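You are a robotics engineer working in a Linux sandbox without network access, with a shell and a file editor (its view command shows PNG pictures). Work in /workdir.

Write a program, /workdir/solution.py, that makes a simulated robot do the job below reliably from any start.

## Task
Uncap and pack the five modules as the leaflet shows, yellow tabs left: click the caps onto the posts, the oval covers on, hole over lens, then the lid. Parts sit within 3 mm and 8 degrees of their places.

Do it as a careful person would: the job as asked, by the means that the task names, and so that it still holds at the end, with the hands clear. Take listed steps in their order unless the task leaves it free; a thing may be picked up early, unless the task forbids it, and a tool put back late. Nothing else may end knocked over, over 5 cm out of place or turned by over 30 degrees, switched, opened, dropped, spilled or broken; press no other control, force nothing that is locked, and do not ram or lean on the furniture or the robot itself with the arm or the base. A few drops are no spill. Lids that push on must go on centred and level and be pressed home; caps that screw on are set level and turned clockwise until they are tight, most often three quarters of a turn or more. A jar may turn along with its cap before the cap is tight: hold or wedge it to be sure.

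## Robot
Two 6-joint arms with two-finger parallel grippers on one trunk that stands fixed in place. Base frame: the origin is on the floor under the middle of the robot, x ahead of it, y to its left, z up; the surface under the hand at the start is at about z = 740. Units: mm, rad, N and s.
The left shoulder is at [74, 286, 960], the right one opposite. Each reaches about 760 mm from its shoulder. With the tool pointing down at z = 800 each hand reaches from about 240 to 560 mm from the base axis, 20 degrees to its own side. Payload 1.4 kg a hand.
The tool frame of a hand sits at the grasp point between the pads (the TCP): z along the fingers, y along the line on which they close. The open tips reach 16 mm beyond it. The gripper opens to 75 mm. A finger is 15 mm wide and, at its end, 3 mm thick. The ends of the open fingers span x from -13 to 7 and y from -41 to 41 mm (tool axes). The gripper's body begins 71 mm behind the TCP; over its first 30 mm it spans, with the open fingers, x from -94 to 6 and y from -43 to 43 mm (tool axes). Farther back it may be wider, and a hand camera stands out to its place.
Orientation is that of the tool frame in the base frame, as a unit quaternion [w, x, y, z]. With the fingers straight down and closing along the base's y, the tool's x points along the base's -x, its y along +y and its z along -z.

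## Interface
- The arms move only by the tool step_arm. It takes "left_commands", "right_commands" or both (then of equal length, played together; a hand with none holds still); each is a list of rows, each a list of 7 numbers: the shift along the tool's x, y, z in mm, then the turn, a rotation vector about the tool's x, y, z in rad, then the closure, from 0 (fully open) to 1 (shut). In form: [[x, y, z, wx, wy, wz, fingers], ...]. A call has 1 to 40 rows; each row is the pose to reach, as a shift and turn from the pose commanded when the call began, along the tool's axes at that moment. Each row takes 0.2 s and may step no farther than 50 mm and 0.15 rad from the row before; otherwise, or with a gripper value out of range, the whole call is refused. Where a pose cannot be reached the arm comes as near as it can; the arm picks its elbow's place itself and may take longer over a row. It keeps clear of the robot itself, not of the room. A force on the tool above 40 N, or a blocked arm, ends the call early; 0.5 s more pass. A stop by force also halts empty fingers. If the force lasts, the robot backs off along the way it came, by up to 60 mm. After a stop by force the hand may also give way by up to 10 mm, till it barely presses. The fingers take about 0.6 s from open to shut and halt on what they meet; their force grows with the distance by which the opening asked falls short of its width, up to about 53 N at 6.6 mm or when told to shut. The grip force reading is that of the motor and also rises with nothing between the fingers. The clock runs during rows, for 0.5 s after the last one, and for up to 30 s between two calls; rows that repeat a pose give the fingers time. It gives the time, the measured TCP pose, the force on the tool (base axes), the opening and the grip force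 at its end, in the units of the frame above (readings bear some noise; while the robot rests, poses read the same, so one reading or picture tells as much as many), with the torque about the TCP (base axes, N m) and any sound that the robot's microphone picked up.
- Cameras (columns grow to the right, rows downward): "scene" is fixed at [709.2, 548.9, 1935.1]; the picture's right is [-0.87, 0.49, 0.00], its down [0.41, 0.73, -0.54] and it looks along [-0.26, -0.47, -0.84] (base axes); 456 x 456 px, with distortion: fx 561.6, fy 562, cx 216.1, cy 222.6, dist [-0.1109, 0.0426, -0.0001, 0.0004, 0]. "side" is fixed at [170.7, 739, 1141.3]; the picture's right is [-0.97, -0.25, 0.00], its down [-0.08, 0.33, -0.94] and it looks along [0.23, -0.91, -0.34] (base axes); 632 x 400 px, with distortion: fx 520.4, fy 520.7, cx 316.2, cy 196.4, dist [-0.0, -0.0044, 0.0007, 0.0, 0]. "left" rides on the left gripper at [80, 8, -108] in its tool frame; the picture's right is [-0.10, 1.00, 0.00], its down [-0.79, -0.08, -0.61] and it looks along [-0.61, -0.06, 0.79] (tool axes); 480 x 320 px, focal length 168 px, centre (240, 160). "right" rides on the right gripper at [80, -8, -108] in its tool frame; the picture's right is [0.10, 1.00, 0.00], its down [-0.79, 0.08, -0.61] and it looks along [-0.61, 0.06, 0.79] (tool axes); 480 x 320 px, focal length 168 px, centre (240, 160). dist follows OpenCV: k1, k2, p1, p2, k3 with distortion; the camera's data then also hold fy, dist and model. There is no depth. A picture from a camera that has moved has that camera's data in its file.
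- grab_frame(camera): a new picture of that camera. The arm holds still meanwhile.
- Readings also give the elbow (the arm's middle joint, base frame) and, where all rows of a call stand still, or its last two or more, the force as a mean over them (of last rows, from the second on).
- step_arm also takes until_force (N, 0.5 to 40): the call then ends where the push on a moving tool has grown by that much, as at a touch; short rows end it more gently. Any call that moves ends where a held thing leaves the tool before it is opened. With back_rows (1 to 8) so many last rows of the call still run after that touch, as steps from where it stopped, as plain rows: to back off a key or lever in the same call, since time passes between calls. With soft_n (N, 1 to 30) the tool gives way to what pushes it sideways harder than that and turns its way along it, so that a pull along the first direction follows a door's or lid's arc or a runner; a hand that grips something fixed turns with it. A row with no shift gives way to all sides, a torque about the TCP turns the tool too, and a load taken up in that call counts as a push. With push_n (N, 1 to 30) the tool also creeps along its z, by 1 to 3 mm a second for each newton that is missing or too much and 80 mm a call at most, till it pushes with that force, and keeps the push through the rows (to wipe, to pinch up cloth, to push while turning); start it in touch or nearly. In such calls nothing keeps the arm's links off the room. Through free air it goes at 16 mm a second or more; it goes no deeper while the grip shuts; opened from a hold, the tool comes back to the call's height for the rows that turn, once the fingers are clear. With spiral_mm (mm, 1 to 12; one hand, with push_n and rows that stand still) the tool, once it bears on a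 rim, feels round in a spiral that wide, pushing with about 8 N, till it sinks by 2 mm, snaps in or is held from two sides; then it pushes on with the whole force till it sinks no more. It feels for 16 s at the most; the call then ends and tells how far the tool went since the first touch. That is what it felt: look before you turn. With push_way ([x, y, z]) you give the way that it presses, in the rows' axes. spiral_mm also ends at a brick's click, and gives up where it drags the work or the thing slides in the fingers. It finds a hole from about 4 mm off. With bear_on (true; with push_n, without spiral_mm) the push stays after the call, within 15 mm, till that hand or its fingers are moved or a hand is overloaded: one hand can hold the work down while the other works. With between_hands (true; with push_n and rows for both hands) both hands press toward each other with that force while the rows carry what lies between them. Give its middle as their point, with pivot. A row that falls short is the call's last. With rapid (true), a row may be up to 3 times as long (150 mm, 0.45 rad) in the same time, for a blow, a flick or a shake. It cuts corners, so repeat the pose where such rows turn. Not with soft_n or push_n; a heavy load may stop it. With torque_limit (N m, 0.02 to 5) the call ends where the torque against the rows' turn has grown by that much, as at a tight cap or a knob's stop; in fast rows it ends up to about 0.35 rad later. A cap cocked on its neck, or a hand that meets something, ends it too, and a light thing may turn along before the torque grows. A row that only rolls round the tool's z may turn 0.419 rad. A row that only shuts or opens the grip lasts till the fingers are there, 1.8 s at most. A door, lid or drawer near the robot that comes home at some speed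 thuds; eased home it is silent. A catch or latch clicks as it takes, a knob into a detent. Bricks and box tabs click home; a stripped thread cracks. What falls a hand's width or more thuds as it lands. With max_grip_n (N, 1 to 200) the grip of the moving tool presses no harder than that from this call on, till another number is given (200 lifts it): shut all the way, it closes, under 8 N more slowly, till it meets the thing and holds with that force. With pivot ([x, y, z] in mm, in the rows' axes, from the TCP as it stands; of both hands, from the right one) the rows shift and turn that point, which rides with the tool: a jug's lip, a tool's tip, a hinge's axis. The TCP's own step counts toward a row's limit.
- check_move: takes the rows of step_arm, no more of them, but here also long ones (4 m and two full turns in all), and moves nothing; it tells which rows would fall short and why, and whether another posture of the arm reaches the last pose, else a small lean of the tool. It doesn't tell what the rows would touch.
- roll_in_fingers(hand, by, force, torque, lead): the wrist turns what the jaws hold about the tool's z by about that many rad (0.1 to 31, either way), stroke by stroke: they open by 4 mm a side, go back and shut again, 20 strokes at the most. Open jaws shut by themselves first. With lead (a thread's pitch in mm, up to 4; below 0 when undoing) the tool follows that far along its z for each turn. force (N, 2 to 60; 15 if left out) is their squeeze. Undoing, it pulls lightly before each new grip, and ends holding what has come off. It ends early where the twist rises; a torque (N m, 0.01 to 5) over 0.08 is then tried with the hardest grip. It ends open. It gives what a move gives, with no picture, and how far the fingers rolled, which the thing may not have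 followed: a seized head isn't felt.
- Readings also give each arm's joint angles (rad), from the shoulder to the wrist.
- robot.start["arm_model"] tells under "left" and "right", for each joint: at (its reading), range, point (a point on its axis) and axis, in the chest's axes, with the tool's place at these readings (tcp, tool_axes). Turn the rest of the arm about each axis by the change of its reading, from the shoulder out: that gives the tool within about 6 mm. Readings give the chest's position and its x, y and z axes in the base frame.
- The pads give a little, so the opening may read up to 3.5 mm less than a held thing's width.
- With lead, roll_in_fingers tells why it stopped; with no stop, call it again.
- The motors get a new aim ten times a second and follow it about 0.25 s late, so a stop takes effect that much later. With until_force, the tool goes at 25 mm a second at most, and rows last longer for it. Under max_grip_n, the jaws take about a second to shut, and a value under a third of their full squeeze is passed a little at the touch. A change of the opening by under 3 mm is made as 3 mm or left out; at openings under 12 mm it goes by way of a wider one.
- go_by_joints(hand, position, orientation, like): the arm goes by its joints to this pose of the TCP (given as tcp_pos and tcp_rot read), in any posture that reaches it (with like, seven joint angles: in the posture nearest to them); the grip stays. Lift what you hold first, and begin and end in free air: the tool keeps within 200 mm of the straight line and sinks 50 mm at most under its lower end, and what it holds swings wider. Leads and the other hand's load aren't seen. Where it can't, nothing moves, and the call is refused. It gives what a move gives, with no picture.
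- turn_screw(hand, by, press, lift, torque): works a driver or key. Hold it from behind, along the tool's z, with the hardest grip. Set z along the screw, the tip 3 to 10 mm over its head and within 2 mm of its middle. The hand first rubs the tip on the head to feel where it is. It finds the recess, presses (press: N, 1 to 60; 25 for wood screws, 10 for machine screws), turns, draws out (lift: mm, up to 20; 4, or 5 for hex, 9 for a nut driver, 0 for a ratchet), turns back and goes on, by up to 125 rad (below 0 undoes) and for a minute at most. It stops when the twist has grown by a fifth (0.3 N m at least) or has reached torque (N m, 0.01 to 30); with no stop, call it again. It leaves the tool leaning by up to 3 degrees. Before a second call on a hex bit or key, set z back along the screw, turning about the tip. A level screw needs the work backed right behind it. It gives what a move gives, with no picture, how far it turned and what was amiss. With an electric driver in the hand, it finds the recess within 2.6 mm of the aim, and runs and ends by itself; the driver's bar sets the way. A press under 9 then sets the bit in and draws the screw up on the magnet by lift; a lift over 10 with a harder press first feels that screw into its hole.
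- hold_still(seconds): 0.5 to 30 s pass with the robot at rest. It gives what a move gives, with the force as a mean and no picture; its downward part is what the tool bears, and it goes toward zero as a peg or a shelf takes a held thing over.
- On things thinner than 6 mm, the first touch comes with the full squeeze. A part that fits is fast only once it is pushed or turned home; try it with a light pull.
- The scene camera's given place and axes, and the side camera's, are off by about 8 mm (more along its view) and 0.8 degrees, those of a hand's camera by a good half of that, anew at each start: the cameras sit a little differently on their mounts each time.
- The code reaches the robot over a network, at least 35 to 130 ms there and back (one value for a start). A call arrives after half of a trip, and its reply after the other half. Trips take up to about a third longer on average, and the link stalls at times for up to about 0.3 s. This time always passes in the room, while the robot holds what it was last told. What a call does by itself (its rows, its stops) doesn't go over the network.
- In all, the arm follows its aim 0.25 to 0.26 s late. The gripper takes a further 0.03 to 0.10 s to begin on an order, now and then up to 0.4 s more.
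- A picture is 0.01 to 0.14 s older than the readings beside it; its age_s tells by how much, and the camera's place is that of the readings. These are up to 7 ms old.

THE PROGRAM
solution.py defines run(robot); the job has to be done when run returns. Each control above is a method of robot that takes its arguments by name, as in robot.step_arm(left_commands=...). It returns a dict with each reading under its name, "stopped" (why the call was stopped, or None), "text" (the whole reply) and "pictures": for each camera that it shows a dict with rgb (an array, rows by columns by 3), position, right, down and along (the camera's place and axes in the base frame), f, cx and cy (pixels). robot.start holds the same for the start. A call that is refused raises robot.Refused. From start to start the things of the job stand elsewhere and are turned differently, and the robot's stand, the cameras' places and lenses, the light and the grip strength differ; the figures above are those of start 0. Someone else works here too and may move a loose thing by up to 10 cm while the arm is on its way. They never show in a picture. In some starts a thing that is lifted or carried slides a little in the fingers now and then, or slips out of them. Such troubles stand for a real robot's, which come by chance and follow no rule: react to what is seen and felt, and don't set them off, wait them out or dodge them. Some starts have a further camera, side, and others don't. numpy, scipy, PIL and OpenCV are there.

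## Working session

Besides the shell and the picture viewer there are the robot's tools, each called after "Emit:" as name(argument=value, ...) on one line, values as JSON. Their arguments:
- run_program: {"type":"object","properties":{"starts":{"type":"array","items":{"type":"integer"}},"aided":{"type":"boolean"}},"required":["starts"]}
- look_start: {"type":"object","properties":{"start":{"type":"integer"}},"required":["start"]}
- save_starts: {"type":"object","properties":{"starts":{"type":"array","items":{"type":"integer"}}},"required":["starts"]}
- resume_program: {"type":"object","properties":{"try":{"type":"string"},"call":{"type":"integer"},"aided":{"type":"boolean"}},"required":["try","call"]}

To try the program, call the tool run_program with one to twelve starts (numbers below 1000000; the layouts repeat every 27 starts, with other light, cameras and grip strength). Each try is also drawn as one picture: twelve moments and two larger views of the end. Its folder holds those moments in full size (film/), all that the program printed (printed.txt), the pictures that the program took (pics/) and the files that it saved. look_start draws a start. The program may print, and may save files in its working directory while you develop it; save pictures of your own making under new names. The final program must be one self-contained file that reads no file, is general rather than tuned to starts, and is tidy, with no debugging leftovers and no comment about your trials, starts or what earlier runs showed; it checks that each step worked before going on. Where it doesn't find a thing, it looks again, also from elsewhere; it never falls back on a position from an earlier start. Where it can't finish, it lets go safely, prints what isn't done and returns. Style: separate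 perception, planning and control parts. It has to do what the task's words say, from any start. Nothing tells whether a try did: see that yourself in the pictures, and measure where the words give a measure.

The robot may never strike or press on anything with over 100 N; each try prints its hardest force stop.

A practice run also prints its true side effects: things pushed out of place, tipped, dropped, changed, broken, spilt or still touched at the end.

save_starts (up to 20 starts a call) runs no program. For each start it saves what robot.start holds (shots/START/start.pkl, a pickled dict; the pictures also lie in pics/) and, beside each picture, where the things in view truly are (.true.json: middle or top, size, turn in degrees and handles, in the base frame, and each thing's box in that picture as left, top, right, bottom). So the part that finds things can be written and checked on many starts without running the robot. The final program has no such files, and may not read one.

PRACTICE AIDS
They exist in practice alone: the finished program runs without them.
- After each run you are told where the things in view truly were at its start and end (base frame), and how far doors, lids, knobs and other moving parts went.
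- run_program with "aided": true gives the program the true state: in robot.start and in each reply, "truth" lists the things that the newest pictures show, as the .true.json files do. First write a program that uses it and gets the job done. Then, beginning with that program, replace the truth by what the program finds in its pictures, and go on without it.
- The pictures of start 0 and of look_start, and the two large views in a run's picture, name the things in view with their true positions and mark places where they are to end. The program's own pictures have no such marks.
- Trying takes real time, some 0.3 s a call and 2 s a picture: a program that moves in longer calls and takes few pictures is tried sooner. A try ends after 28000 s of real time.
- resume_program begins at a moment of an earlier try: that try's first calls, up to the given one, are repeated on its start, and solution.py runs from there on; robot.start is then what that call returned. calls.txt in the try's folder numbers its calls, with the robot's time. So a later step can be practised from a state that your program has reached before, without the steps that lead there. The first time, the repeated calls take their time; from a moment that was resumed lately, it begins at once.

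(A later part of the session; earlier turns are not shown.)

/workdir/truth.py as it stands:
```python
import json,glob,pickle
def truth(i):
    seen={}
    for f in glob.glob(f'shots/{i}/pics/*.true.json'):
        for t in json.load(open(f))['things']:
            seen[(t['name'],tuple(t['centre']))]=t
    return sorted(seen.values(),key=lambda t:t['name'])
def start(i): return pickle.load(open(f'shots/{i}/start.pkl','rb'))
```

```bash
cd /workdir && cat src/b_shapes.py
```

```text
# ======================================================================================
# Shapes of the things, each in its own frame with z = 0 at its foot
# ======================================================================================

GREY, BLUE, VALUE, RED, GOLD, TINT = range(6)     # the picture channel in which an outline shows best
DARK, BRIGHT, EITHER = 1, -1, 0                   # how the inside of an outline compares with the outside


def rounded_box(half_x, half_y, radius, spacing, centre=(0.0, 0.0)):
    """Points and outward normals, anticlockwise round a box with round corners."""
    points, normals = [], []
    for k in range(4):
        turn = rotation([0, 0, k * np.pi / 2])[:2, :2]
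        a, b = ((half_x, half_y), (half_y, half_x))[k % 2]
        count = int(round(2 * (b - radius) / spacing))
        for y in (b - radius) * ((2 * np.arange(count) + 1) / max(count, 1) - 1):
            points.append(turn @ [a, y])
            normals.append(turn[:, 0])
        count = int(round(radius * np.pi / 2 / spacing))
        for angle in (np.arange(count) + 0.5) / max(count, 1) * np.pi / 2:
            normal = np.array([np.cos(angle), np.sin(angle)])
            points.append(turn @ ([a - radius, b - radius] + radius * normal))
            normals.append(turn @ normal)
    return np.array(points) + centre, np.array(normals)


def circle(radius, spacing, centre=(0.0, 0.0)):
    return rounded_box(radius, radius, radius, spacing, centre)


def polygon(corners, spacing):
    points, normals = [], []
    for a, b in zip(np.array(corners), np.roll(corners, -1, axis=0)):
        length = np.linalg.norm(b - a)
        count = max(1, int(round(length / spacing)))
        points += [a + (b - a) * (k + 0.5) / count for k in range(count)]
        normals += [np.array([b[1] - a[1], a[0] - b[0]]) / length] * count
    return np.array(points), np.array(normals)


def short_sides(half_x, half_y):
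    """Points and outward normals on the two short sides of a long box."""
    ys = span(half_y, 2)
    return grid([-half_x, half_x], ys), grid([-1, 1], 0 * ys)


def stack(line, rings):
    """The points of a closed line at several heights; rings are pairs of inset and height."""
    xy, normals = line
    return np.array([np.column_stack([xy - inset * normals, np.full(len(xy), height)]) for inset, height in rings])


def box_corners(low, high):
    return np.array(list(itertools.product(*zip(low, high))), float)


class Part:
    """Anything that shows edges: edges(eye) gives their points, tangents, channels and polarities."""

    channel, polarity = VALUE, DARK

    def edges(self, eye):
        points, tangents = self.outline(eye)
        return points, tangents, np.full(len(points), self.channel), np.full(len(points), self.polarity)


class Rim(Part):
    """The outline of a low prism, seen from above; with far_side, only that of its top."""

    def __init__(self, line, low, high, channel, polarity, far_side=False):
        (self.xy, self.normal), self.low, self.high = line, low, high
        self.channel, self.polarity, self.far_side = channel, polarity, far_side
        self.corners = stack(line, [(0, low), (0, high)]).reshape(-1, 3)

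    def outline(self, eye):
        far = ((self.xy - eye[:2]) * self.normal).sum(1) > 0
        points = np.column_stack([self.xy, np.where(far, self.high, self.low)])
        keep = far | (not self.far_side)
        return points[keep], np.cross(UP, np.column_stack([self.normal, 0 * far]))[keep]


class Mark(Rim):
    """A flat outline, which shows only on the side that it faces."""

    def __init__(self, line, height, channel, polarity, facing=1):
        super().__init__(line, height, height, channel, polarity)
        self.facing = facing

    def outline(self, eye):
        points, tangents = super().outline(eye)
        keep = self.facing * (eye[2] - self.high) > 0.25 * np.linalg.norm(points - eye, axis=1)
        return points[keep], self.facing * tangents[keep]


class Solid(Part):
    """A convex body; its outline is the hull of its corners as seen from the eye."""

    def __init__(self, corners, count=44, channel=VALUE, polarity=DARK):
        self.corners, self.count = np.reshape(corners, (-1, 3)), count
        self.channel, self.polarity = channel, polarity

    def flatten(self, eye, points):
        ahead = self.corners.mean(0) - eye
        right = np.cross(ahead, [0.31, 0.53, 0.79])
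        axes = np.array([right, np.cross(right, ahead), ahead])
        local = (points - eye) @ (axes / np.linalg.norm(axes, axis=1, keepdims=True)).T
        return (np.linalg.norm(ahead) * local[:, :2] / np.maximum(local[:, 2:], 5.0)).astype(np.float32)

    def outline(self, eye):
        flat = self.flatten(eye, self.corners)
        order = cv2.convexHull(flat, returnPoints=False)[:, 0]
        order = np.r_[order, order[0]]
        way = np.r_[0, np.cumsum(np.linalg.norm(np.diff(flat[order], axis=0), axis=1))]
        places = np.interp((np.arange(self.count) + 0.5) / self.count * way[-1], way, np.arange(len(way)))
        a, b = self.corners[order[places.astype(int)]], self.corners[order[places.astype(int) + 1]]
        return a + (b - a) * (places % 1)[:, None], (b - a) / np.linalg.norm(b - a, axis=1, keepdims=True)

    def overlaps(self, eye, points, margin=0.8):
        hull = cv2.convexHull(self.flatten(eye, self.corners))
        return np.array([cv2.pointPolygonTest(hull, (float(x), float(y)), True) > -margin
                         for x, y in self.flatten(eye, points)], bool)


class Sunk(Solid):
    """A body in a pocket. The pocket is dark, so the outline shows only against the flange."""

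    def __init__(self, corners, flange):
        super().__init__(corners, 70)
        self.flange = flange

    def outline(self, eye):
        points, tangents = super().outline(eye)
        behind = eye + (points - eye) * (eye[2] - self.flange) / (eye[2] - points[:, 2:])
        keep = (Block(np.eye(4), POCKET_HALF, POCKET_HALF, 40, 8.2).distance(behind + UP) > 1.5) & (points[:, 2] > self.flange)
        return points[keep], tangents[keep]


class Shape:
    """Parts that belong together; of several solids, only the common outline counts."""

    def __init__(self, *parts):
        self.parts = parts
        self.corners = np.vstack([part.corners for part in parts])

    def edges(self, eye):
        solids = [part for part in self.parts if isinstance(part, Solid)]
        found = []
        for part in self.parts:
            edges = part.edges(eye)
            for other in solids if part in solids else ():
                if other is not part:
                    free = ~other.overlaps(eye, edges[0])
                    edges = [values[free] for values in edges]
            found.append(edges)
        return [np.concatenate(values) for values in zip(*found)]


class Placed:
    """A shape at a pose within another frame."""

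    def __init__(self, shape, frame):
        self.shape, self.frame = shape, frame
        self.corners = apply(frame, shape.corners)

    def edges(self, eye):
        points, tangents, channel, polarity = self.shape.edges(apply(inverse(self.frame), eye))
        return apply(self.frame, points), tangents @ self.frame[:3, :3].T, channel, polarity


class Fingers(Part):
    """The outline of both fingers in the tool frame, as the hand's own camera sees it."""

    OUTER = np.column_stack([np.full(11, 6.0),
                             [1.99, 3.64, 5.01, 6.43, 7.54, 9.93, 12.47, 14.97, 17.06, 19.15, 20.83],
                             [16.6, 10.1, 2.1, -5.9, -11.9, -17.9, -23.9, -29.9, -34.9, -39.9, -43.9]])
    INNER = np.array([(2.12, -0.39, 16.1), (-9.08, -0.12, 10.1), (-17.67, 0.23, 2.1), (-24.58, 0.59, -5.9),
                      (-32.8, 1.04, -15.9), (-40.98, 1.49, -25.9)])
    TIP = np.array([5.0, 1.2, 16.2])

    def __init__(self, width):
        self.width = width

    def outline(self, eye):
        points, tangents = [], []
        for side in (-1, 1):
            for line, sense in ((self.OUTER, -side), (self.INNER, side)):
                line = (line + [0, self.width / 2, 0]) * [1, side, 1]
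                for a, b in zip(line[:-1], line[1:]):
                    points += [a + (b - a) * (k + 0.5) / 4 for k in range(4)]
                    tangents += [sense * (b - a) / np.linalg.norm(b - a)] * 4
            points.append((self.TIP + [0, self.width / 2, 0]) * [1, side, 1])
            tangents.append([0.0, -1.0, 0.0])
        return np.array(points), np.array(tangents)


def gripper_hulls(width):
    """Convex pieces of the gripper, in the tool frame, for a given opening."""
    tip = [(6.6, 0, 16), (6.6, 2, 16), (-7, 0, 16), (-7, 2, 16)]
    middle = [(6.6, 0, -13), (6.6, 7.2, -13), (-28, 0, -13), (-28, 4, -13)]
    root = [(6.6, 0, -70), (6.6, 23, -70), (6.6, 22, -48), (-94, 0, -66), (-94, 12, -70), (-52, 0, -45)]
    hulls = [(np.array(piece, float) + [0, width / 2, 0]) * [1, side, 1]
             for side in (-1, 1) for piece in (tip + middle, middle + root)]
    half = max(45.0, width / 2 + 23)
    return hulls + [box_corners((-94, -half, -100), (6.6, half, -63))]


class Block:
    """An upright box with round corners, as an obstacle."""

    def __init__(self, frame, half_x, half_y, height, radius=0.0):
        self.centre = frame @ pose([0, 0, height / 2])
        self.half, self.radius = np.array([half_x, half_y, height / 2]), radius

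    @property
    def corners(self):
        return apply(self.centre, box_corners(-self.half, self.half))

    def distance(self, points):
        beyond = np.abs((points - self.centre[:3, 3]) @ self.centre[:3, :3]) - self.half
        flat = beyond[..., :2] + self.radius
        sideways = np.linalg.norm(np.maximum(flat, 0), axis=-1) + np.minimum(flat.max(-1), 0) - self.radius
        upward = beyond[..., 2]
        return np.hypot(np.maximum(sideways, 0), np.maximum(upward, 0)) + np.minimum(np.maximum(sideways, upward), 0)


class Hollowed(Block):
    """A block with others cut out of it."""

    def __init__(self, block, hollows):
        self.block, self.hollows = block, hollows

    def distance(self, points):
        return np.max([self.block.distance(points)] + [-hollow.distance(points) for hollow in self.hollows], axis=0)


class Kind:
    """A sort of thing: how it looks, how big it is, and where and how hard it is gripped."""

    def __init__(self, name, shape, size, height, period, low, squeeze, waist=None, steepest=46, seated=None):
        self.name, self.shape, self.height = name, shape, height
        self.seated = seated or shape   # how it looks in its seat
        self.size = size                # half length, half width and corner radius of its footprint
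        self.waist = waist or size      # the same where the pads take it
        self.period = period            # the turn after which it looks the same, 0 if it is round
        self.low = low                  # the height of the finger tips' lowest corner
        self.squeeze = squeeze
        self.steepest = steepest * DEG  # how far the fingers may lean
        self.long = size[0] > 50
        self.oval = self.waist[0] < self.waist[1]
        self.corners = box_corners((-size[0], -size[1], 0), (size[0], size[1], height))
        self.upright, self.rest = self, np.eye(4)       # what it is when it stands, and the pose of that in its own frame
        self.postures = [self]

    def fallen(self, how, angle, pivot, low, squeeze=15):
        """The same thing, tipped over about its y axis; it is gripped round the point of its axis at the pivot's height."""
        rest = pose(axes=rotation([0, angle * DEG, 0])) @ pose(-pivot * UP)
        rest = raised(rest, -apply(rest, self.shape.corners)[:, 2].min())
        shape = Placed(self.shape, rest)
        *half, height = np.abs(shape.corners).max(0)
        size, period = (self.size, np.pi * (self.size[0] < self.size[1])) if angle == 180 else ((*half, 0.0), TURN)
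        kind = Kind(f"{how} {self.name}", shape, size, height, period, low, squeeze)
        kind.upright, kind.rest, kind.postures = self, rest, self.postures
        self.postures.append(kind)
        return kind

    def width(self, grips):
        """Its width between the pads, for poses of the tool in its frame."""
        above, below = (2 * (np.abs(grips[..., :2, 1]) @ [half_x - radius, half_y - radius] + radius)
                        for half_x, half_y, radius in (self.waist, self.size))
        return np.where(grips[..., 2, 2] < 0, above, below)

    def askew(self, grips):
        """The angle by which an oval thing turns between the pads, till its flat sides lie against them."""
        return self.oval * (grips[..., 2, 2] < 0) * wrap(np.arctan2(grips[..., 1, 1], grips[..., 0, 1]), np.pi)

    def squared(self, grips):
        """The grips as they will be once the thing has settled between the pads."""
        if self.long:
            turn = np.cross(grips[..., :3, 1] * np.sign(grips[..., 1:2, 1]), [0, 1, 0])
            return pose(grips[..., :3, 3], rotation(turn) @ grips[..., :3, :3])
        return pose(axes=rotation(-self.askew(grips)[..., None] * UP)) @ grips


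TABLE_Z = 740.0
TURN = 2 * np.pi
HALF_TURN = flat_pose(0, 0, 0, np.pi)

PLATE_TOP, POST_PITCH, POCKET_PITCH, POCKET_HALF = 10.0, 45.0, 33.6, 14.8
NEST = flat_pose(-75.0, 0, PLATE_TOP, np.pi / 2)
POSTS = [pose([0, POST_PITCH * k, PLATE_TOP]) for k in range(-2, 3)]
POST_HEIGHT, CAP_ON_POST, CAP_ON_MODULE = 17.9, 11.7, 11.0
POCKET_FLOOR, COVER_ON_MODULE, LID_ON_BLISTER = 1.0, 12.0, 5.5
BRACKET_CORNERS = np.array([(-22.5, 71), (-17.62, 71), (-17.62, 85.02), (17.62, 85.02),
                            (17.62, 71), (22.5, 71), (22.5, 89.9), (-22.5, 89.9)])
BRACKETS = Shape(*[Rim(polygon(side * BRACKET_CORNERS + NEST[:2, 3], 5.0), PLATE_TOP, PLATE_TOP + 5, GREY, DARK)
                   for side in (-1, 1)])
PLATE_RIM = Rim(rounded_box(67.64, 118.62, 0, 12.0, (-41.25, 0)), 0, PLATE_TOP, GREY, BRIGHT, far_side=True)
POST = Solid(stack(circle(12.62, 1.6), [(4.1, 17.85), (1.88, 15.6), (0, 9.1), (0, 0)]), 30, BLUE)
BARE_PLATE = Shape(PLATE_RIM, BRACKETS, *[Placed(POST, frame) for frame in POSTS])

CAP_BODY = stack(circle(12.29, 1.6), [(2.54, 10.6), (0.23, 6.4), (0, 5.0), (0, 0)])
CAP_DISC = Mark(circle(6.79, 2.0), 10.6, GREY, BRIGHT)
CAPPED_BODY = stack(circle(12.75, 1.6), [(2.75, 21.6), (0.44, 17.4), (0, 0)])
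MODULE_BASE = stack(circle(12.5, 1.6), [(1.1, 10.5), (0, 7.8), (0, 0)])
MODULE_HEAD = Solid(stack(rounded_box(6.66, 10.3, 6.66, 1.6), [(0, 19.75), (0, 9)]))
CONTACTS = Mark(rounded_box(5.65, 3.08, 0, 1.4), 0, GOLD, BRIGHT, facing=-1)
TAB = np.array([-12.3, -4.4, 8.5])
COVER_BODY = Solid(stack(rounded_box(8.55, 12.55, 8.55, 1.6), [(1.0, 10.3), (0, 8.8), (0, 0)]))
COVER_RING = Mark(circle(4.41, 1.4, (0, -1.45)), 10.3, GREY, BRIGHT)
FLANGE = Mark(rounded_box(89.3, 21.95, 0, 6.0), 12, GREY, BRIGHT)
POCKETS = [flat_pose(POCKET_PITCH * k, 0, POCKET_FLOOR, np.pi) for k in range(-2, 3)]
POCKET_RIMS = [Mark(rounded_box(POCKET_HALF, POCKET_HALF, 8.2, 4.0, frame[:2, 3]), 12, GREY, DARK) for frame in POCKETS]

ROUND = (12.4, 12.4, 12.4)
CAP = Kind("cap", Shape(Solid(CAP_BODY), CAP_DISC), ROUND, 10.6, 0, 1.0, 35, steepest=31)
CAPPED = Kind("capped module", Shape(Solid(CAPPED_BODY), Mark(circle(6.89, 2.0), 21.6, GREY, BRIGHT)), ROUND, 21.6, 0, 12.5, 35,
              steepest=31)
MODULE = Kind("module", Shape(Solid(MODULE_BASE), MODULE_HEAD), ROUND, 19.75, TURN, 12.0, 20, waist=(7.0, 10.6, 7.0),
              seated=Sunk(MODULE_HEAD.corners, 11.0))
COVER = Kind("cover", Shape(COVER_BODY, COVER_RING), (8.55, 12.55, 8.55), 10.3, TURN, 2.5, 45, steepest=53,
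             seated=Shape(Sunk(COVER_BODY.corners, -1.0), COVER_RING))
OVERTURNED_CAP, OVERTURNED_COVER = CAP.fallen("overturned", 180, 0, 4.0, 20), COVER.fallen("overturned", 180, 0, 4.0, 30)
TOPPLED = (CAP.fallen("lying", 90, 4, 5.0), COVER.fallen("lying", 90, 5, 2.5), CAPPED.fallen("lying", 90, 6, 5.0),
           MODULE.fallen("lying", 105, 5, 5.0), CAPPED.fallen("overturned", 180, 0, 12.0), MODULE.fallen("overturned", 180, 0, 11.0))
BLISTER = Kind("blister", Shape(FLANGE, *POCKET_RIMS), (89.3, 21.95, 0.0), 12.0, np.pi, 5.5, 15, steepest=36)
LID = Kind("lid", Mark(rounded_box(91.5, 24.0, 0, 4.0), 19.2, GREY, BRIGHT), (92.0, 24.4, 0.0), 19.2, np.pi, 4.0, 20,
           steepest=36, seated=Mark(rounded_box(91.5, 24.0, 0, 4.0), 19.2, GREY, EITHER))
LID_ENDS = Mark(short_sides(91.5, 20), 19.2, GREY, BRIGHT)
LID_LEDGE = Shape(Mark(short_sides(85.7, 16), 5.5, TINT, BRIGHT), Mark(short_sides(90.15, 16), 5.5, TINT, DARK))
LID_OVER_TRAY = Shape(Solid(stack(rounded_box(92.0, 24.4, 2.0, 1.5), [(1.75, 19.2), (0.45, 18.6), (0, 10), (0, -0.5)]), 160, TINT),
                      LID_LEDGE, Mark((grid(span(80, 8), [-18.5, 18.5]), grid(np.zeros(21), [-1, 1])), 5.5, TINT, BRIGHT))

TRAY_SIZES, TRAY_RIM, TRAY_FLOOR, TRAY_HEIGHT = [(119.5, 109.5), (119.5, 69.5)], 10.5, 8.0, 13.0
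LEAFLET_HALF, LEAFLET_SLANT = 211.5, 303.0
LEAFLET_FACE = pose(axes=rotation([0, -60 * DEG, 0])) @ pose([LEAFLET_SLANT / 2, 0, 0])
LEAFLET = Placed(Mark(rounded_box(LEAFLET_SLANT / 2, LEAFLET_HALF, 0, 18.0), 0, GREY, BRIGHT), LEAFLET_FACE)
```

```bash
cd /workdir && cat src/f_arm.py
```

```text
# ======================================================================================
# Control: the arms, their calibration and their friction
# ======================================================================================

class Calibration:
    """A Kalman filter for the plate's pose and for what parts an arm's readings from the truth."""

    OFFSET, SAG, PLAY, FLANGE, DRIFT, BASE = (slice(6 * k, 6 * k + 6) for k in range(6))
    MEAN = 1e-3 * np.array([[0, 0, 0, 0, 0, 0], [0, 7, 3, 25, 45, 0], [3.2, 1.6, 0.4, 1.4, 1.7, 1.4],
                            [0, 0, 500, 0, -2, -1], [0, 0, 0, 0, 0, 0], [0, 0, 0, 0, -14, 0]]).ravel()
    SPREAD = 1e-3 * np.array([[12, 20, 20, 70, 60, 60], [0.1, 4, 3, 8, 14, 0.1], [0.6, 0.5, 0.3, 0.3, 0.4, 0.3],
                              [500, 400, 600, 3, 3, 3], [0.8, 0.8, 1.0, 1.7, 1.7, 1.2], [4e3, 4e3, 3e3, 2, 3, 0.1]]).ravel()
    OUTLIER = 14.0

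    def __init__(self):
        self.start_over(np.eye(4))

    def part(self, side):
        first = 3 + len(self.MEAN) * (side == "right")
        return slice(first, first + len(self.MEAN))

    def plate(self, state=None):
        state = self.state if state is None else state
        zero = np.zeros(state.shape[:-1])
        return pose(np.stack([state[..., 0], state[..., 1], zero + TABLE_Z], -1),
                    rotation(np.stack([zero, zero, state[..., 2]], -1)))

    def start_over(self, plate):
        self.state = np.r_[plate[:2, 3], yaw_of(plate), self.MEAN, self.MEAN]
        self.covariance = np.diag(np.r_[30, 30, 0.03, self.SPREAD, self.SPREAD] ** 2)

    def fix_plate(self):
        """Take the plate's pose as exact from now on."""
        self.covariance = self.covariance - self.covariance[:, :3] @ np.linalg.solve(self.covariance[:3, :3], self.covariance[:3])
        self.covariance[:3], self.covariance[:, :3] = 0.0, 0.0

    def forget_drift(self, side, keep):
        index = np.arange(len(self.state))[self.part(side)][self.DRIFT]
        self.state[index] *= keep
        self.covariance[index] *= keep
        self.covariance[:, index] *= keep
        self.covariance[index, index] += (1 - keep ** 2) * self.SPREAD[self.DRIFT] ** 2

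    def update(self, predict, seen, information):
        """Take in a relative pose that was seen; predict gives that pose for an array of states."""
        noise = np.linalg.inv(information + np.diag([1e-4] * 3 + [1.0] * 3))
        noise += np.diag([0.08, 0.08, 0.08, 4e-4, 4e-4, 4e-4]) ** 2
        steps = np.sqrt(np.abs(np.diag(self.covariance))) * 1e-2 + 1e-7
        state = self.state
        for _ in range(3):
            errors = pose_step(inverse(seen) @ predict(np.vstack([state, state + np.diag(steps)])))
            jacobian = ((errors[1:] - errors[0]) / steps[:, None]).T
            surprise = errors[0] + jacobian @ (self.state - state)
            doubt = np.linalg.inv(jacobian @ self.covariance @ jacobian.T + noise)
            gain = self.covariance @ jacobian.T @ doubt
            state = self.state - gain @ surprise
        distance = np.sqrt(surprise @ doubt @ surprise)
        if distance < self.OUTLIER:
            self.state = state
            self.covariance = self.covariance - gain @ jacobian @ self.covariance
            self.covariance = (self.covariance + self.covariance.T) / 2
        return distance


class Link:
    """The calls to the robot, with the newest readings."""

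    def __init__(self, robot):
        self.robot, self.reading, self.arms = robot, robot.start, []
        self.clicks = 0

    def call(self, name, **arguments):
        try:
            reply = getattr(self.robot, name)(**arguments)
        except self.robot.Refused as refusal:
            raise Trouble(f"the robot refused {name}: {refusal}") from None
        self.clicks += any(sound in str(reply.get("heard")) for sound in ("snap", "click", "pop"))
        if "left_tcp_pos" in reply:
            self.reading = reply
            for arm in self.arms:
                arm.read(reply)
        return reply

    def picture(self, camera):
        return self.call("grab_frame", camera=camera)["pictures"][camera]


class Arm:
    """One arm, moved by true poses of its tool: it makes up for friction, play and offsets."""

    OPEN = 75.0
    MIDDLE = np.array([0.0, 0.45, 1.6, 1.09, np.pi / 2, 0.0])
    STIFFNESS = np.array([80e3, 80e3, 80e3, 10e3, 10e3, 10e3])      # N mm per rad
    LAG = {1: np.array([8, 23, 14, 22, 17, 12]) * 1e-3, -1: np.array([7, 30, 18, 22, 17, 15]) * 1e-3}   # by sense of turning
    BLOCKED = 0.135                                                 # the lead at which the robot takes a joint to be blocked
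    SCATTER = np.array([1.5, 2, 2, 5, 4, 4]) * 1e-3                 # by how much a joint misses its mark

    def __init__(self, link, side, calibration):
        self.link, self.side, self.calibration = link, side, calibration
        self.chain = Chain(link.reading, side)
        self.q, self.slack = self.chain.home.copy(), np.zeros(6)
        self.lag = dict(self.LAG)
        self.closure, self.mount = 0.0, None
        self.load, self.load_pose = None, None
        self.read(link.reading)
        self.aim_q = self.q.copy()
        link.arms.append(self)

    # ---- where the arm is

    def read(self, reply):
        w, x, y, z = reply[self.side + "_tcp_rot"]
        self.read_pose = pose(reply[self.side + "_tcp_pos"], Rotation.from_quat([x, y, z, w]).as_matrix())
        q = np.array(reply[self.side + "_joint angles"])[Chain.JOINTS]
        tool, jacobian = self.chain.jacobian(q)
        shift = jacobian[:3]
        q = q + shift.T @ np.linalg.solve(shift @ shift.T + 4e4 * np.eye(3), self.read_pose[:3, 3] - tool[:3, 3])
        self.take_up_slack(q)
        self.width = reply[self.side + "_gripper_width"]
        self.force = np.array(reply[self.side + "_force"])

    def take_up_slack(self, q):
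        play = np.maximum(self.parameters()[Calibration.PLAY], 2e-4)
        self.slack = np.clip(self.slack + (q - self.q) / play, -1, 1)
        self.q = q

    def parameters(self, state=None):
        return (self.calibration.state if state is None else state)[..., self.calibration.part(self.side)]

    def burden(self, q):
        """The lever of the hand's weight about each joint, in units of 300 mm."""
        tool, points, axes = self.chain.frames(q)
        return -np.cross(axes, apply(tool, np.array([[-44.0, 0.0, -130.0]])) - points)[..., 2] / 300

    def joint_error(self, q, slack, parameters):
        return (parameters[..., Calibration.OFFSET] + parameters[..., Calibration.DRIFT]
                + parameters[..., Calibration.SAG] * self.burden(q) - parameters[..., Calibration.PLAY] * slack)

    def tool_at(self, q, slack, state=None):
        parameters = self.parameters(state)
        tool = self.chain.forward(q + self.joint_error(q, slack, parameters))
        return self.footing(parameters) @ tool @ step_pose(parameters[..., Calibration.FLANGE])

    def footing(self, parameters):
        """How the arm's foot has to stand, given that the TCP reads nearly true in the middle posture."""
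        true = self.chain.forward(self.MIDDLE + self.joint_error(self.MIDDLE, 0.0, parameters))
        return pose(self.chain.forward(self.MIDDLE)[:3, 3]) @ step_pose(parameters[..., Calibration.BASE]) @ pose(-true[..., :3, 3])

    @property
    def tool(self):
        return self.tool_at(self.q, self.slack)

    @property
    def from_below(self):
        return self.load is not None and self.load_pose[2, 2] > 0 and self.load.kind is MODULE

    def joints_for(self, goal):
        """The readings at which the tool truly is at the goal, without play, and the miss."""
        parameters = self.parameters()
        goal = inverse(self.footing(parameters)) @ goal @ inverse(step_pose(parameters[Calibration.FLANGE]))
        q, miss = self.chain.solve(goal)
        return q - self.joint_error(q, 0.0, parameters), miss

    def rough_joints(self, goals):
        parameters = self.parameters()
        q, short = self.chain.posture(inverse(self.footing(parameters)) @ goals)
        return q - parameters[Calibration.OFFSET], short

    def station(self, first_joint, radius, height):
        """A tool pose with the fingers down, straight ahead of the first joint at this angle."""
        bearing = -self.chain.mirror * first_joint
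        return pose([*(self.chain.base[:2] + radius * np.array([np.cos(bearing), np.sin(bearing)])), height], tool_axes(bearing))

    def force_lead(self, force, point):
        """How far the joints' commands have to be ahead to push with this force at this point."""
        tool, points, axes = self.chain.frames(self.q)
        return np.cross(axes, apply(tool @ inverse(self.tool), point) - points) @ force / self.STIFFNESS

    def hulls(self):
        """Convex bodies that hold the whole arm."""
        hand = gripper_hulls(self.width) + [box_corners((-90, -45, -215), (5, 45, -100)), box_corners((0, -22, -134), (104, 22, -102))]
        joints, cube = self.chain.frames(self.q)[1], box_corners((-45,) * 3, (45,) * 3)
        return [apply(self.tool, hull) for hull in hand] + [np.vstack([a + cube, b + cube]) for a, b in zip(joints[:4], joints[1:5])]

    def look(self):
        shot = Shot(self.link.picture(self.side), self.tool @ self.mount)
        return shot.masked([apply(self.tool, hull) for hull in gripper_hulls(self.width)])

    def learn_from_plate(self, shot, fit):
        def predict(states):
            return inverse(self.tool_at(self.q, self.slack, states) @ self.mount) @ self.calibration.plate(states)

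        distance = self.calibration.update(predict, inverse(shot.camera) @ fit.pose, fit.information)
        shot.camera = self.tool @ self.mount
        return distance

    # ---- moving

    def rows(self, aims):
        steps = pose_step(inverse(self.chain.forward(self.aim_q)) @ self.chain.forward(aims))
        return [[*map(float, step), float(self.closure)] for step in steps]

    def send(self, aims, **options):
        """Command these joint angles, a row each."""
        aims = np.clip(np.atleast_2d(aims), self.chain.low + 0.002, self.chain.high - 0.002)
        before = self.tool
        for first in range(0, len(aims), 16):
            part = aims[first:first + 16] if len(aims) - first > 22 else aims[first:]
            reply = self.link.call("step_arm", **{self.side + "_commands": self.rows(part)}, **options)
            self.aim_q = part[-1]
            if "out of reach" in reply["text"]:
                reply = {**reply, "stopped": reply["stopped"] or "out of reach"}
            for arm in self.link.arms if reply["stopped"] else ():
                arm.regain_command()
            if reply["stopped"] or len(part) != 16:
                break
        if np.abs(self.aim_q - self.q)[:3].max() > 0.11 and np.linalg.norm(self.force) < 9:     # the robot aims elsewhere
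            self.regain_command()
        keep = np.exp(-np.linalg.norm((self.tool - before)[:3] @ [100, 0, 0, 1]) / 120)    # what was learnt of one spot fades
        self.calibration.forget_drift(self.side, keep)
        self.lag = {sense: usual + keep * (self.lag[sense] - usual) for sense, usual in self.LAG.items()}
        return reply

    def regain_command(self):
        """After a stop it is unknown what either arm's joints are told: give them a whole pose, here or near by."""
        self.aim_q = self.q.copy()
        for shift in ([0, 0, 0], [10, 0, 10], [25, 0, 25], [50, 0, 50]):
            frame = shifted(self.chain.forward(self.q), shift)
            x, y, z, w = Rotation.from_matrix(frame[:3, :3]).as_quat()
            with contextlib.suppress(Trouble):
                self.link.call("go_by_joints", hand=self.side, position=frame[:3, 3].tolist(), orientation=[w, x, y, z])
                self.aim_q = self.chain.solve(frame)[0]
                break

    def friction(self, q):
        """Each joint's friction as a share of its usual one: that of the shoulder grows with its burden."""
        return np.where(np.arange(6) == 1, np.clip(0.12 + 0.77 * self.burden(q), 0.5, 1.4), 1.0)

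    def lead(self, q, direction, ahead):
        """How far the command has to be ahead of each joint to move it, or may stay ahead without moving it."""
        forth, back = self.friction(q) * [self.lag[1], -self.lag[-1]]
        return np.select([direction > 0, direction < 0], [forth, back], np.clip(ahead, 0.7 * back, 0.7 * forth))

    def follow(self, path, rest=2, **options):
        """Move through postures given without play, leading each joint by its friction."""
        play = self.parameters()[Calibration.PLAY]
        here, ahead, slack, aims = self.q - play * self.slack, self.aim_q - self.q, self.slack, []
        for q in path:
            moving = np.abs(q - here) > 0.0012
            direction = np.sign(q - here) * moving
            here, slack = np.where(moving, q, here), np.where(moving, direction, slack)
            ahead = self.lead(q, direction, ahead)
            aims.append(here + play * slack + ahead)
        reply = self.send(self.spaced(aims + aims[-1:] * rest), **options)
        self.slack = np.where(np.abs(path - path[-1]).max(0) > 0.02, slack, self.slack)
        return reply

    def spaced(self, aims):
        """The same way with rows added where a step would be too long."""
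        result, last = [], self.aim_q
        for aim in aims:
            step = pose_step(inverse(self.chain.forward(last)) @ self.chain.forward(aim))
            count = int(max(np.linalg.norm(step[:3]) / 44, np.linalg.norm(step[3:]) / 0.135, np.abs(aim - last).max() / 0.135)) + 1
            result += [last + (aim - last) * (k + 1) / count for k in range(count)]
            last = aim
        return np.array(result)

    def move(self, goal, speed=150.0, rest=2, **options):
        """Take the tool along a straight line, easing in at the end."""
        step = pose_step(inverse(self.tool) @ goal)
        seconds = max(np.linalg.norm(step[:3]) / speed, np.linalg.norm(step[3:]) / 0.5)
        count = int(np.ceil(1.3 * seconds / 0.2))
        share = 1 - (1 - np.arange(1, count + 1) / count) ** 1.4
        frames = between(self.tool, goal, share)
        return self.follow(self.joints_for(frames)[0], rest, **options)

    def settle(self, goal, tolerance=0.7, tries=8, weight=(1, 1, 0.7, 20, 20, 15)):
        """Nudge the joints until the tool is at the goal; true if it was there already."""
        subsets, weight = grid(*[[0, 1]] * 6), np.array(weight)
        for attempt in range(tries):
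            tool = self.tool
            error = weight * np.r_[goal[:3, 3] - tool[:3, 3], rotation_vector(goal[:3, :3] @ tool[:3, :3].T)]
            if np.linalg.norm(error) < tolerance * (1.25 if attempt == 0 else 1):
                return attempt == 0
            columns = (weight[:, None] * self.chain.jacobian(self.q)[1]) * subsets[:, None, :]
            rows = np.swapaxes(columns, 1, 2)
            changes = np.linalg.solve(rows @ columns + 25.0 * np.eye(6), (rows @ error)[..., None])
            left = ((columns @ changes)[..., 0] - error) ** 2
            jitter = (columns * self.SCATTER * 0.6) ** 2
            cost = left.sum(1) + jitter.sum((1, 2))
            change = changes[1 + cost[1:].argmin(), :, 0]
            self.nudge(change)
        return False

    def nudge(self, change, learn=True):
        direction = np.sign(change)
        play = self.parameters()[Calibration.PLAY]
        before, ahead = self.q, self.aim_q - self.q
        travel = change + play * (direction - self.slack) * (direction != 0)
        lead = self.lead(before, direction, ahead)
        lead = lead * np.where(direction != 0, np.clip(ahead / np.where(lead, lead, 1), 1, 1.4), 1)
        self.send(self.spaced([before + travel + lead] * 2))
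        moved = learn & ((self.q - before) * direction > 0.001)
        for sense in (1, -1):
            felt = np.clip(sense * (self.aim_q - self.q) / self.friction(self.q), 0.5 * self.LAG[sense], 1.5 * self.LAG[sense])
            self.lag[sense] = self.lag[sense] + 0.3 * (moved & (direction == sense)) * (felt - self.lag[sense])

    def sweep(self, point):
        """How a point that rides with the tool moves with each of the first three joints."""
        _, points, axes = self.chain.frames(self.q)
        return np.cross(axes, apply(self.chain.forward(self.q), point) - points)[:3].T

    def downward(self, point):
        """The way that this point of the tool goes for each millimetre that the second joint lowers it."""
        way = self.sweep(point)[:, 1]
        return way / -way[2]

    def aim_dip(self, point, mouth, gap, leeway, tries=6):
        """Nudge the arm until a dip takes this point of the tool through the mouth; true if it was so already."""
        for attempt in range(tries):
            sweep, down = self.sweep(point), self.downward(point)
            away = mouth[:3, 3] - apply(self.tool, point)
            miss = np.linalg.norm((away + away[2] * down) @ mouth[:3, :2] / leeway)
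            if miss < (1.4 if attempt == 0 else 1) and abs(away[2] + gap) < 2.2:
                return attempt == 0
            change = np.linalg.solve(sweep, away - gap * down)
            worth = np.abs(change) * np.linalg.norm(sweep, axis=0) > [0.6 * min(leeway), 1.8, 0.6 * min(leeway)]
            self.nudge(np.r_[change * worth, 0, 0, 0])
        return False

    def dip(self, point, height):
        """Lower a point of the tool to this height by the second joint alone: the others' friction cannot lead it astray."""
        self.nudge(np.eye(6)[1] * (height - apply(self.tool, point)[2]) / self.sweep(point)[2, 1], learn=False)

    def set_width(self, width, **options):
        self.closure = float(np.clip(1 - width / self.OPEN, 0, 1))
        return self.send([self.aim_q] * 2, **options)
```

```bash
cd /workdir && cat lib.py ed.py sh.sh tr.py; ls runs | tail -30; grep -n "TROUBLE\|checkpoint\|heard" runs/052_start557/dev.txt | head -60
```

```text
import glob,pickle
for _f in sorted(glob.glob('/workdir/src/[a-y]_*.py')): exec(compile(open(_f).read(),_f,'exec'))
np.set_printoptions(precision=2,suppress=True,linewidth=170)
from truth import *; from mont import mont
class _Pic(dict):
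    def __getitem__(s,k):
        v=dict.__getitem__(s,k)
        return cv2.imdecode(np.frombuffer(v,np.uint8),1) if isinstance(v,bytes) else v
def _load(run,name):
    p=sorted(glob.glob(f'/workdir/runs/{run}/{name}.pk?')+glob.glob(f'/workdir/runs/{run}*/{name}.pk?'),key=len)[0]; f=open(p,'rb')
    if p.endswith('l'): return pickle.load(f)
    out=[]
    try:
        while 1: out.append(pickle.load(f))
    except (EOFError,pickle.UnpicklingError): return out
def loadlog(run):
    L=_load(run,'log')
    for e in L:
        if e['reply'].get('pictures'): e['reply']['pictures']={k:_Pic(p) for k,p in e['reply']['pictures'].items()}
    return L
def logshot(e):
    (side,pic),=e['reply']['pictures'].items()
    if side not in e['arms']: return Shot(pic)
    a=e['arms'][side]; return Shot(pic,a['tool']@a['mount']).masked([apply(a['tool'],h) for h in gripper_hulls(a['width'])])
def crop(shot,centre,half=40,s=5,shapes=(),gamma=1.0):
    c=np.round(centre).astype(int); hx,hy=(half,half) if np.isscalar(half) else half
    im=cv2.getRectSubPix(shot.rgb,(2*hx+1,2*hy+1),(float(c[0]),float(c[1])))
    im=cv2.resize(255*(im/255)**gamma,None,fx=s,fy=s,interpolation=cv2.INTER_CUBIC).clip(0,255).astype(np.uint8)[...,::-1].copy()
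    for k,(shape,T) in enumerate(shapes):
        P,t,_,_=shape.edges(apply(inverse(T),shot.eye)); uv=shot.edge_pixels(T,P,t)[0]
        for u in uv[shot.sees(uv)]: cv2.circle(im,tuple((((u-c+[hx,hy]+.5)*s-.5)*16).clip(-1e5,1e5).astype(int)),16,[(0,255,0),(255,0,255),(255,255,0)][k%3],-1,cv2.LINE_AA,4)
    return im
def shape_ba(make,p,ps,views,iters=4,reach=(3,2,1.5,1.5),faint=5,verbose=True):
    """views: list of [shot,pose,spread,expected]"""
    p=np.array(p,float); p0=p.copy(); ps=np.array(ps,float)
    for it in range(iters):
        sh0=make(p); shs=[make(p+1e-3*np.eye(len(p))[k]) for k in range(len(p))]
        H=np.diag(1/ps**2); g=(p-p0)/ps**2; allr=[]; shares=[]
        for v in views:
            shot,T,sp,ex=v[:4]; f=fit_shape(shot,sh0,T,sp,ex,reaches=(reach[min(it,len(reach)-1)],1.5),faintest=faint); v[1]=T=f.pose; shares.append(f.share)
            eye=apply(inverse(T),shot.eye); P,t,ch,po=sh0.edges(eye); uv,n,_=shot.edge_pixels(T,P,t); seen=shot.sees(uv)
            off=np.zeros(len(uv)); h=np.zeros(len(uv))
            for k in np.unique(ch[seen]):
                m=seen&(ch==k); off[m],h[m]=find_edges(shot.channels[k],uv[m],n[m],reach[min(it,len(reach)-1)],po[m])
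            w=(h>faint)*np.minimum(1,h/(3*faint))/(1+(off/.8)**2)**2/.4**2
            Js=[]
            for s in shs:
                Q=s.edges(eye)[0]; d=((shot.project(apply(T,Q))-uv)*n).sum(1)/1e-3 if len(Q)==len(P) else np.zeros(len(P)); Js.append(np.where(abs(d)<20,d,0))
            Js=np.array(Js).T
            Jp=np.array([((shot.project(apply(T@step_pose(1e-4*e),P))-uv)*n).sum(1)/1e-4 for e in np.eye(6)]).T
            A=Jp.T@(Jp*w[:,None])+np.diag(1/np.square(sp)); B=Js.T@(Jp*w[:,None]); gp=Jp.T@(w*-off)+pose_step(inverse(ex)@T)/np.square(sp)
            H=H+Js.T@(Js*w[:,None])-B@np.linalg.solve(A,B.T); g=g+Js.T@(w*-off)-B@np.linalg.solve(A,gp); allr.append(off[h>faint])
        p=p-np.linalg.solve(H,g)
        if verbose and it in(0,iters-1): print(it,p,'mad %.2f share %.2f'%(1.48*np.median(abs(np.concatenate(allr))),np.mean(shares)))
    if verbose: print('  sd',np.sqrt(np.diag(np.linalg.inv(H))))
    return p
def show_views(views,shape,n=24,half=30,s=4,cols=6,gamma=.6,out='v/a.png',step=1):
    mont([crop(v[0],v[0].project(apply(v[1],shape.corners.mean(0))),half,s,[(shape,v[1])],gamma) for v in views[::step][:n]],cols,out)
def last_pics(run,n=6,cols=2,s=1.5,skip=0,box=None,gamma=1.,out='v/a.png'):
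    P=[e for e in loadlog(run) if e['name']=='grab_frame']; P=P[len(P)-n-skip:len(P)-skip]; ims=[]
    for e in P:
        (k,p),=e['reply']['pictures'].items(); im=p['rgb'][...,::-1]
        if box and k in('left','right'): im=im[box[1]:box[3],box[0]:box[2]]; f=s
        else: f=s*((box[2]-box[0]) if box else 480)/im.shape[1]
        ims.append(cv2.resize((255*(im/255.)**gamma).astype(np.uint8),None,fx=f,fy=f,interpolation=cv2.INTER_CUBIC))
    mont(ims,cols,out,['%d %s'%(e['n'],e['args']['camera']) for e in P])
def hand_shots(run,skip=16):
    return [(e,logshot(e)) for e in [e for e in loadlog(run) if e['name']=='grab_frame' and e['args']['camera'] in('left','right')][skip:]]
def tpose(t): return flat_pose(*t['centre'][:2],t['foot_top_z'][0],t['yaw']*DEG)
def vis(sh,shape,T):
    P=shape.edges(apply(inverse(T),sh.eye))[0]; W=apply(T,P); return (sh.sees(sh.project(W))&(apply(inverse(sh.camera),W)[:,2]>30)).mean()
import sys as _s, types as _t
_m=_t.ModuleType('sol'); _s.modules['sol']=_m
def _kind(name): return next(p for v in list(globals().values()) if isinstance(v, Kind) for p in v.postures if p.name == name)
for _k,_v in list(globals().items()):
    if isinstance(_v,type) or _k=='_kind': setattr(_m,_k,_v)
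def loadfits(run):
    Lg={e['n']:e for e in loadlog(run)}; F=_load(run,'fits')
    class D(dict):
        def shot(s):
            e=Lg[s['n']]; (k,p),=e['reply']['pictures'].items(); sh=Shot(p,s['camera']); sh.hidden=np.unpackbits(s['hidden'])[:sh.hidden.size].reshape(sh.hidden.shape); return sh
        def truth(s): return Lg[s['n']]['reply'].get('truth',[])
    return [D(f) for f in F if f['n'] in Lg and Lg[f['n']]['name']=='grab_frame']
def show_fits(F,half=30,s=5,cols=6,gamma=.6,start=False):
    ims=[]
    for f in F:
        sh=f.shot(); ims.append(crop(sh,sh.project(apply(f['pose'],f['shape'].corners.mean(0))),half,s,[(f['shape'],f['pose'])]+([(f['shape'],f['start'])] if start else []),gamma))
    mont(ims,cols,'v/a.png',['%d %.2f %d'%(f['n'],f['share'],f['matched']) for f in F])
def ck(run,n):
    return pickle.load(open(glob.glob(f'/workdir/runs/{run}*/ck{n}.pkl')[0],'rb'))[0]
def dbg(*a): print(*a)
def show(*a): pass
def checkpoint(*a,**k): pass
def sub(f, *pairs):
    f='/workdir/src/'+f.removesuffix('.py')+'.py' if '/' not in f else f
    s=open(f).read()
    for a,b in zip(pairs[::2],pairs[1::2]):
        assert s.count(a)==1,(f,a,s.count(a))
        s=s.replace(a,b)
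    open(f,'w').write(s)
def cut(f, a, b, new):
    """replace from the start of a up to the start of b (b=None: to the end)"""
    f='/workdir/src/'+f.removesuffix('.py')+'.py' if '/' not in f else f
    s=open(f).read(); assert s.count(a)==1,(a,s.count(a)); i=s.index(a); j=len(s) if b is None else s.index(b,i+1)
    open(f,'w').write(s[:i]+new+s[j:])
#!/bin/bash
# sh.sh RUN pattern before after
grep -v 'plate \|cal \|mount\|hovering\|arrived\|settled\|in hand\|survey\|^$' runs/$1/dev.txt | grep -m1 -B$3 -A$4 "$2" | cut -c1-${5:-140}
from lib import *
import sys
# tr.py RUN name : when does a true thing tilt
L=loadlog(sys.argv[1]); last={}
for e in L:
    for t in e['reply'].get('truth',[]) or []:
        if (t.get('tilt') or 0)>25 and (t.get('tilt') or 0)<155 and t['centre'][2]<775:
            key=(t['name'],tuple(np.round(np.array(t['centre'][:2])/15)))
            if key not in last: print(e['n'],t['name'],t['centre'],t['yaw'],t['tilt']); last[key]=1
046_start280
046_start281
046_start283
046_start284
046_start294
047_start281
048_start277
048_start281
048_start283
048_start284
048_start292
048_start294
049_start543
049_start544
049_start545
049_start546
049_start547
049_start549
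049_start550
049_start553
050_start549
051_start549
052_start555
052_start557
052_start558
052_start559
052_start560
052_start561
052_start562
052_start563
19:checkpoint 34 cpu 23
36:checkpoint 57 cpu 47
57:checkpoint 76 cpu 50
67:checkpoint 84 cpu 50
70:checkpoint 86 cpu 50
98:   # 119 step_arm None ['heard: pop']
113:checkpoint 130 cpu 54
119:   # 135 step_arm None ['heard: snap']
125:checkpoint 139 cpu 54
132:checkpoint 168 cpu 56
160:   # 201 step_arm None ['heard: pop']
175:checkpoint 216 cpu 60
184:   # 224 step_arm None ['heard: snap']
186:   # 225 step_arm None ['heard: pop']
191:checkpoint 228 cpu 60
198:checkpoint 259 cpu 61
210:   # 275 step_arm None ['heard: pop']
222:checkpoint 284 cpu 64
228:   # 289 step_arm None ['heard: snap']
234:checkpoint 293 cpu 64
235:checkpoint 293 cpu 64
249:   # 308 step_arm None ['heard: pop']
255:TROUBLE the right hand does not see the capped module in the other
256:checkpoint 314 cpu 66
283:   # 356 step_arm None ['heard: pop']
291:TROUBLE the cap has shifted in the fingers
292:checkpoint 363 cpu 70
328:checkpoint 432 cpu 79
334:   # 437 step_arm None ['heard: snap']
340:checkpoint 441 cpu 79
341:checkpoint 441 cpu 79
347:TROUBLE the capped module is not where it was
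348:checkpoint 449 cpu 81
390:checkpoint 528 cpu 94
392:TROUBLE no cap is in sight
393:checkpoint 528 cpu 94
433:checkpoint 609 cpu 108
435:TROUBLE no cap is in sight
436:checkpoint 609 cpu 108
478:checkpoint 691 cpu 123
480:TROUBLE no cap is in sight
481:checkpoint 691 cpu 123
522:checkpoint 769 cpu 137
524:TROUBLE no cap is in sight
525:checkpoint 769 cpu 137
567:checkpoint 848 cpu 150
569:TROUBLE no cap is in sight
570:checkpoint 848 cpu 150
610:checkpoint 928 cpu 164
612:TROUBLE no cap is in sight
613:checkpoint 928 cpu 164
657:checkpoint 1010 cpu 187
659:TROUBLE no cap is in sight
660:checkpoint 1010 cpu 187
700:checkpoint 1089 cpu 201
702:TROUBLE no cap is in sight
703:checkpoint 1089 cpu 201
744:checkpoint 1168 cpu 215
759:checkpoint 1200 cpu 218
765:checkpoint 1208 cpu 218
```

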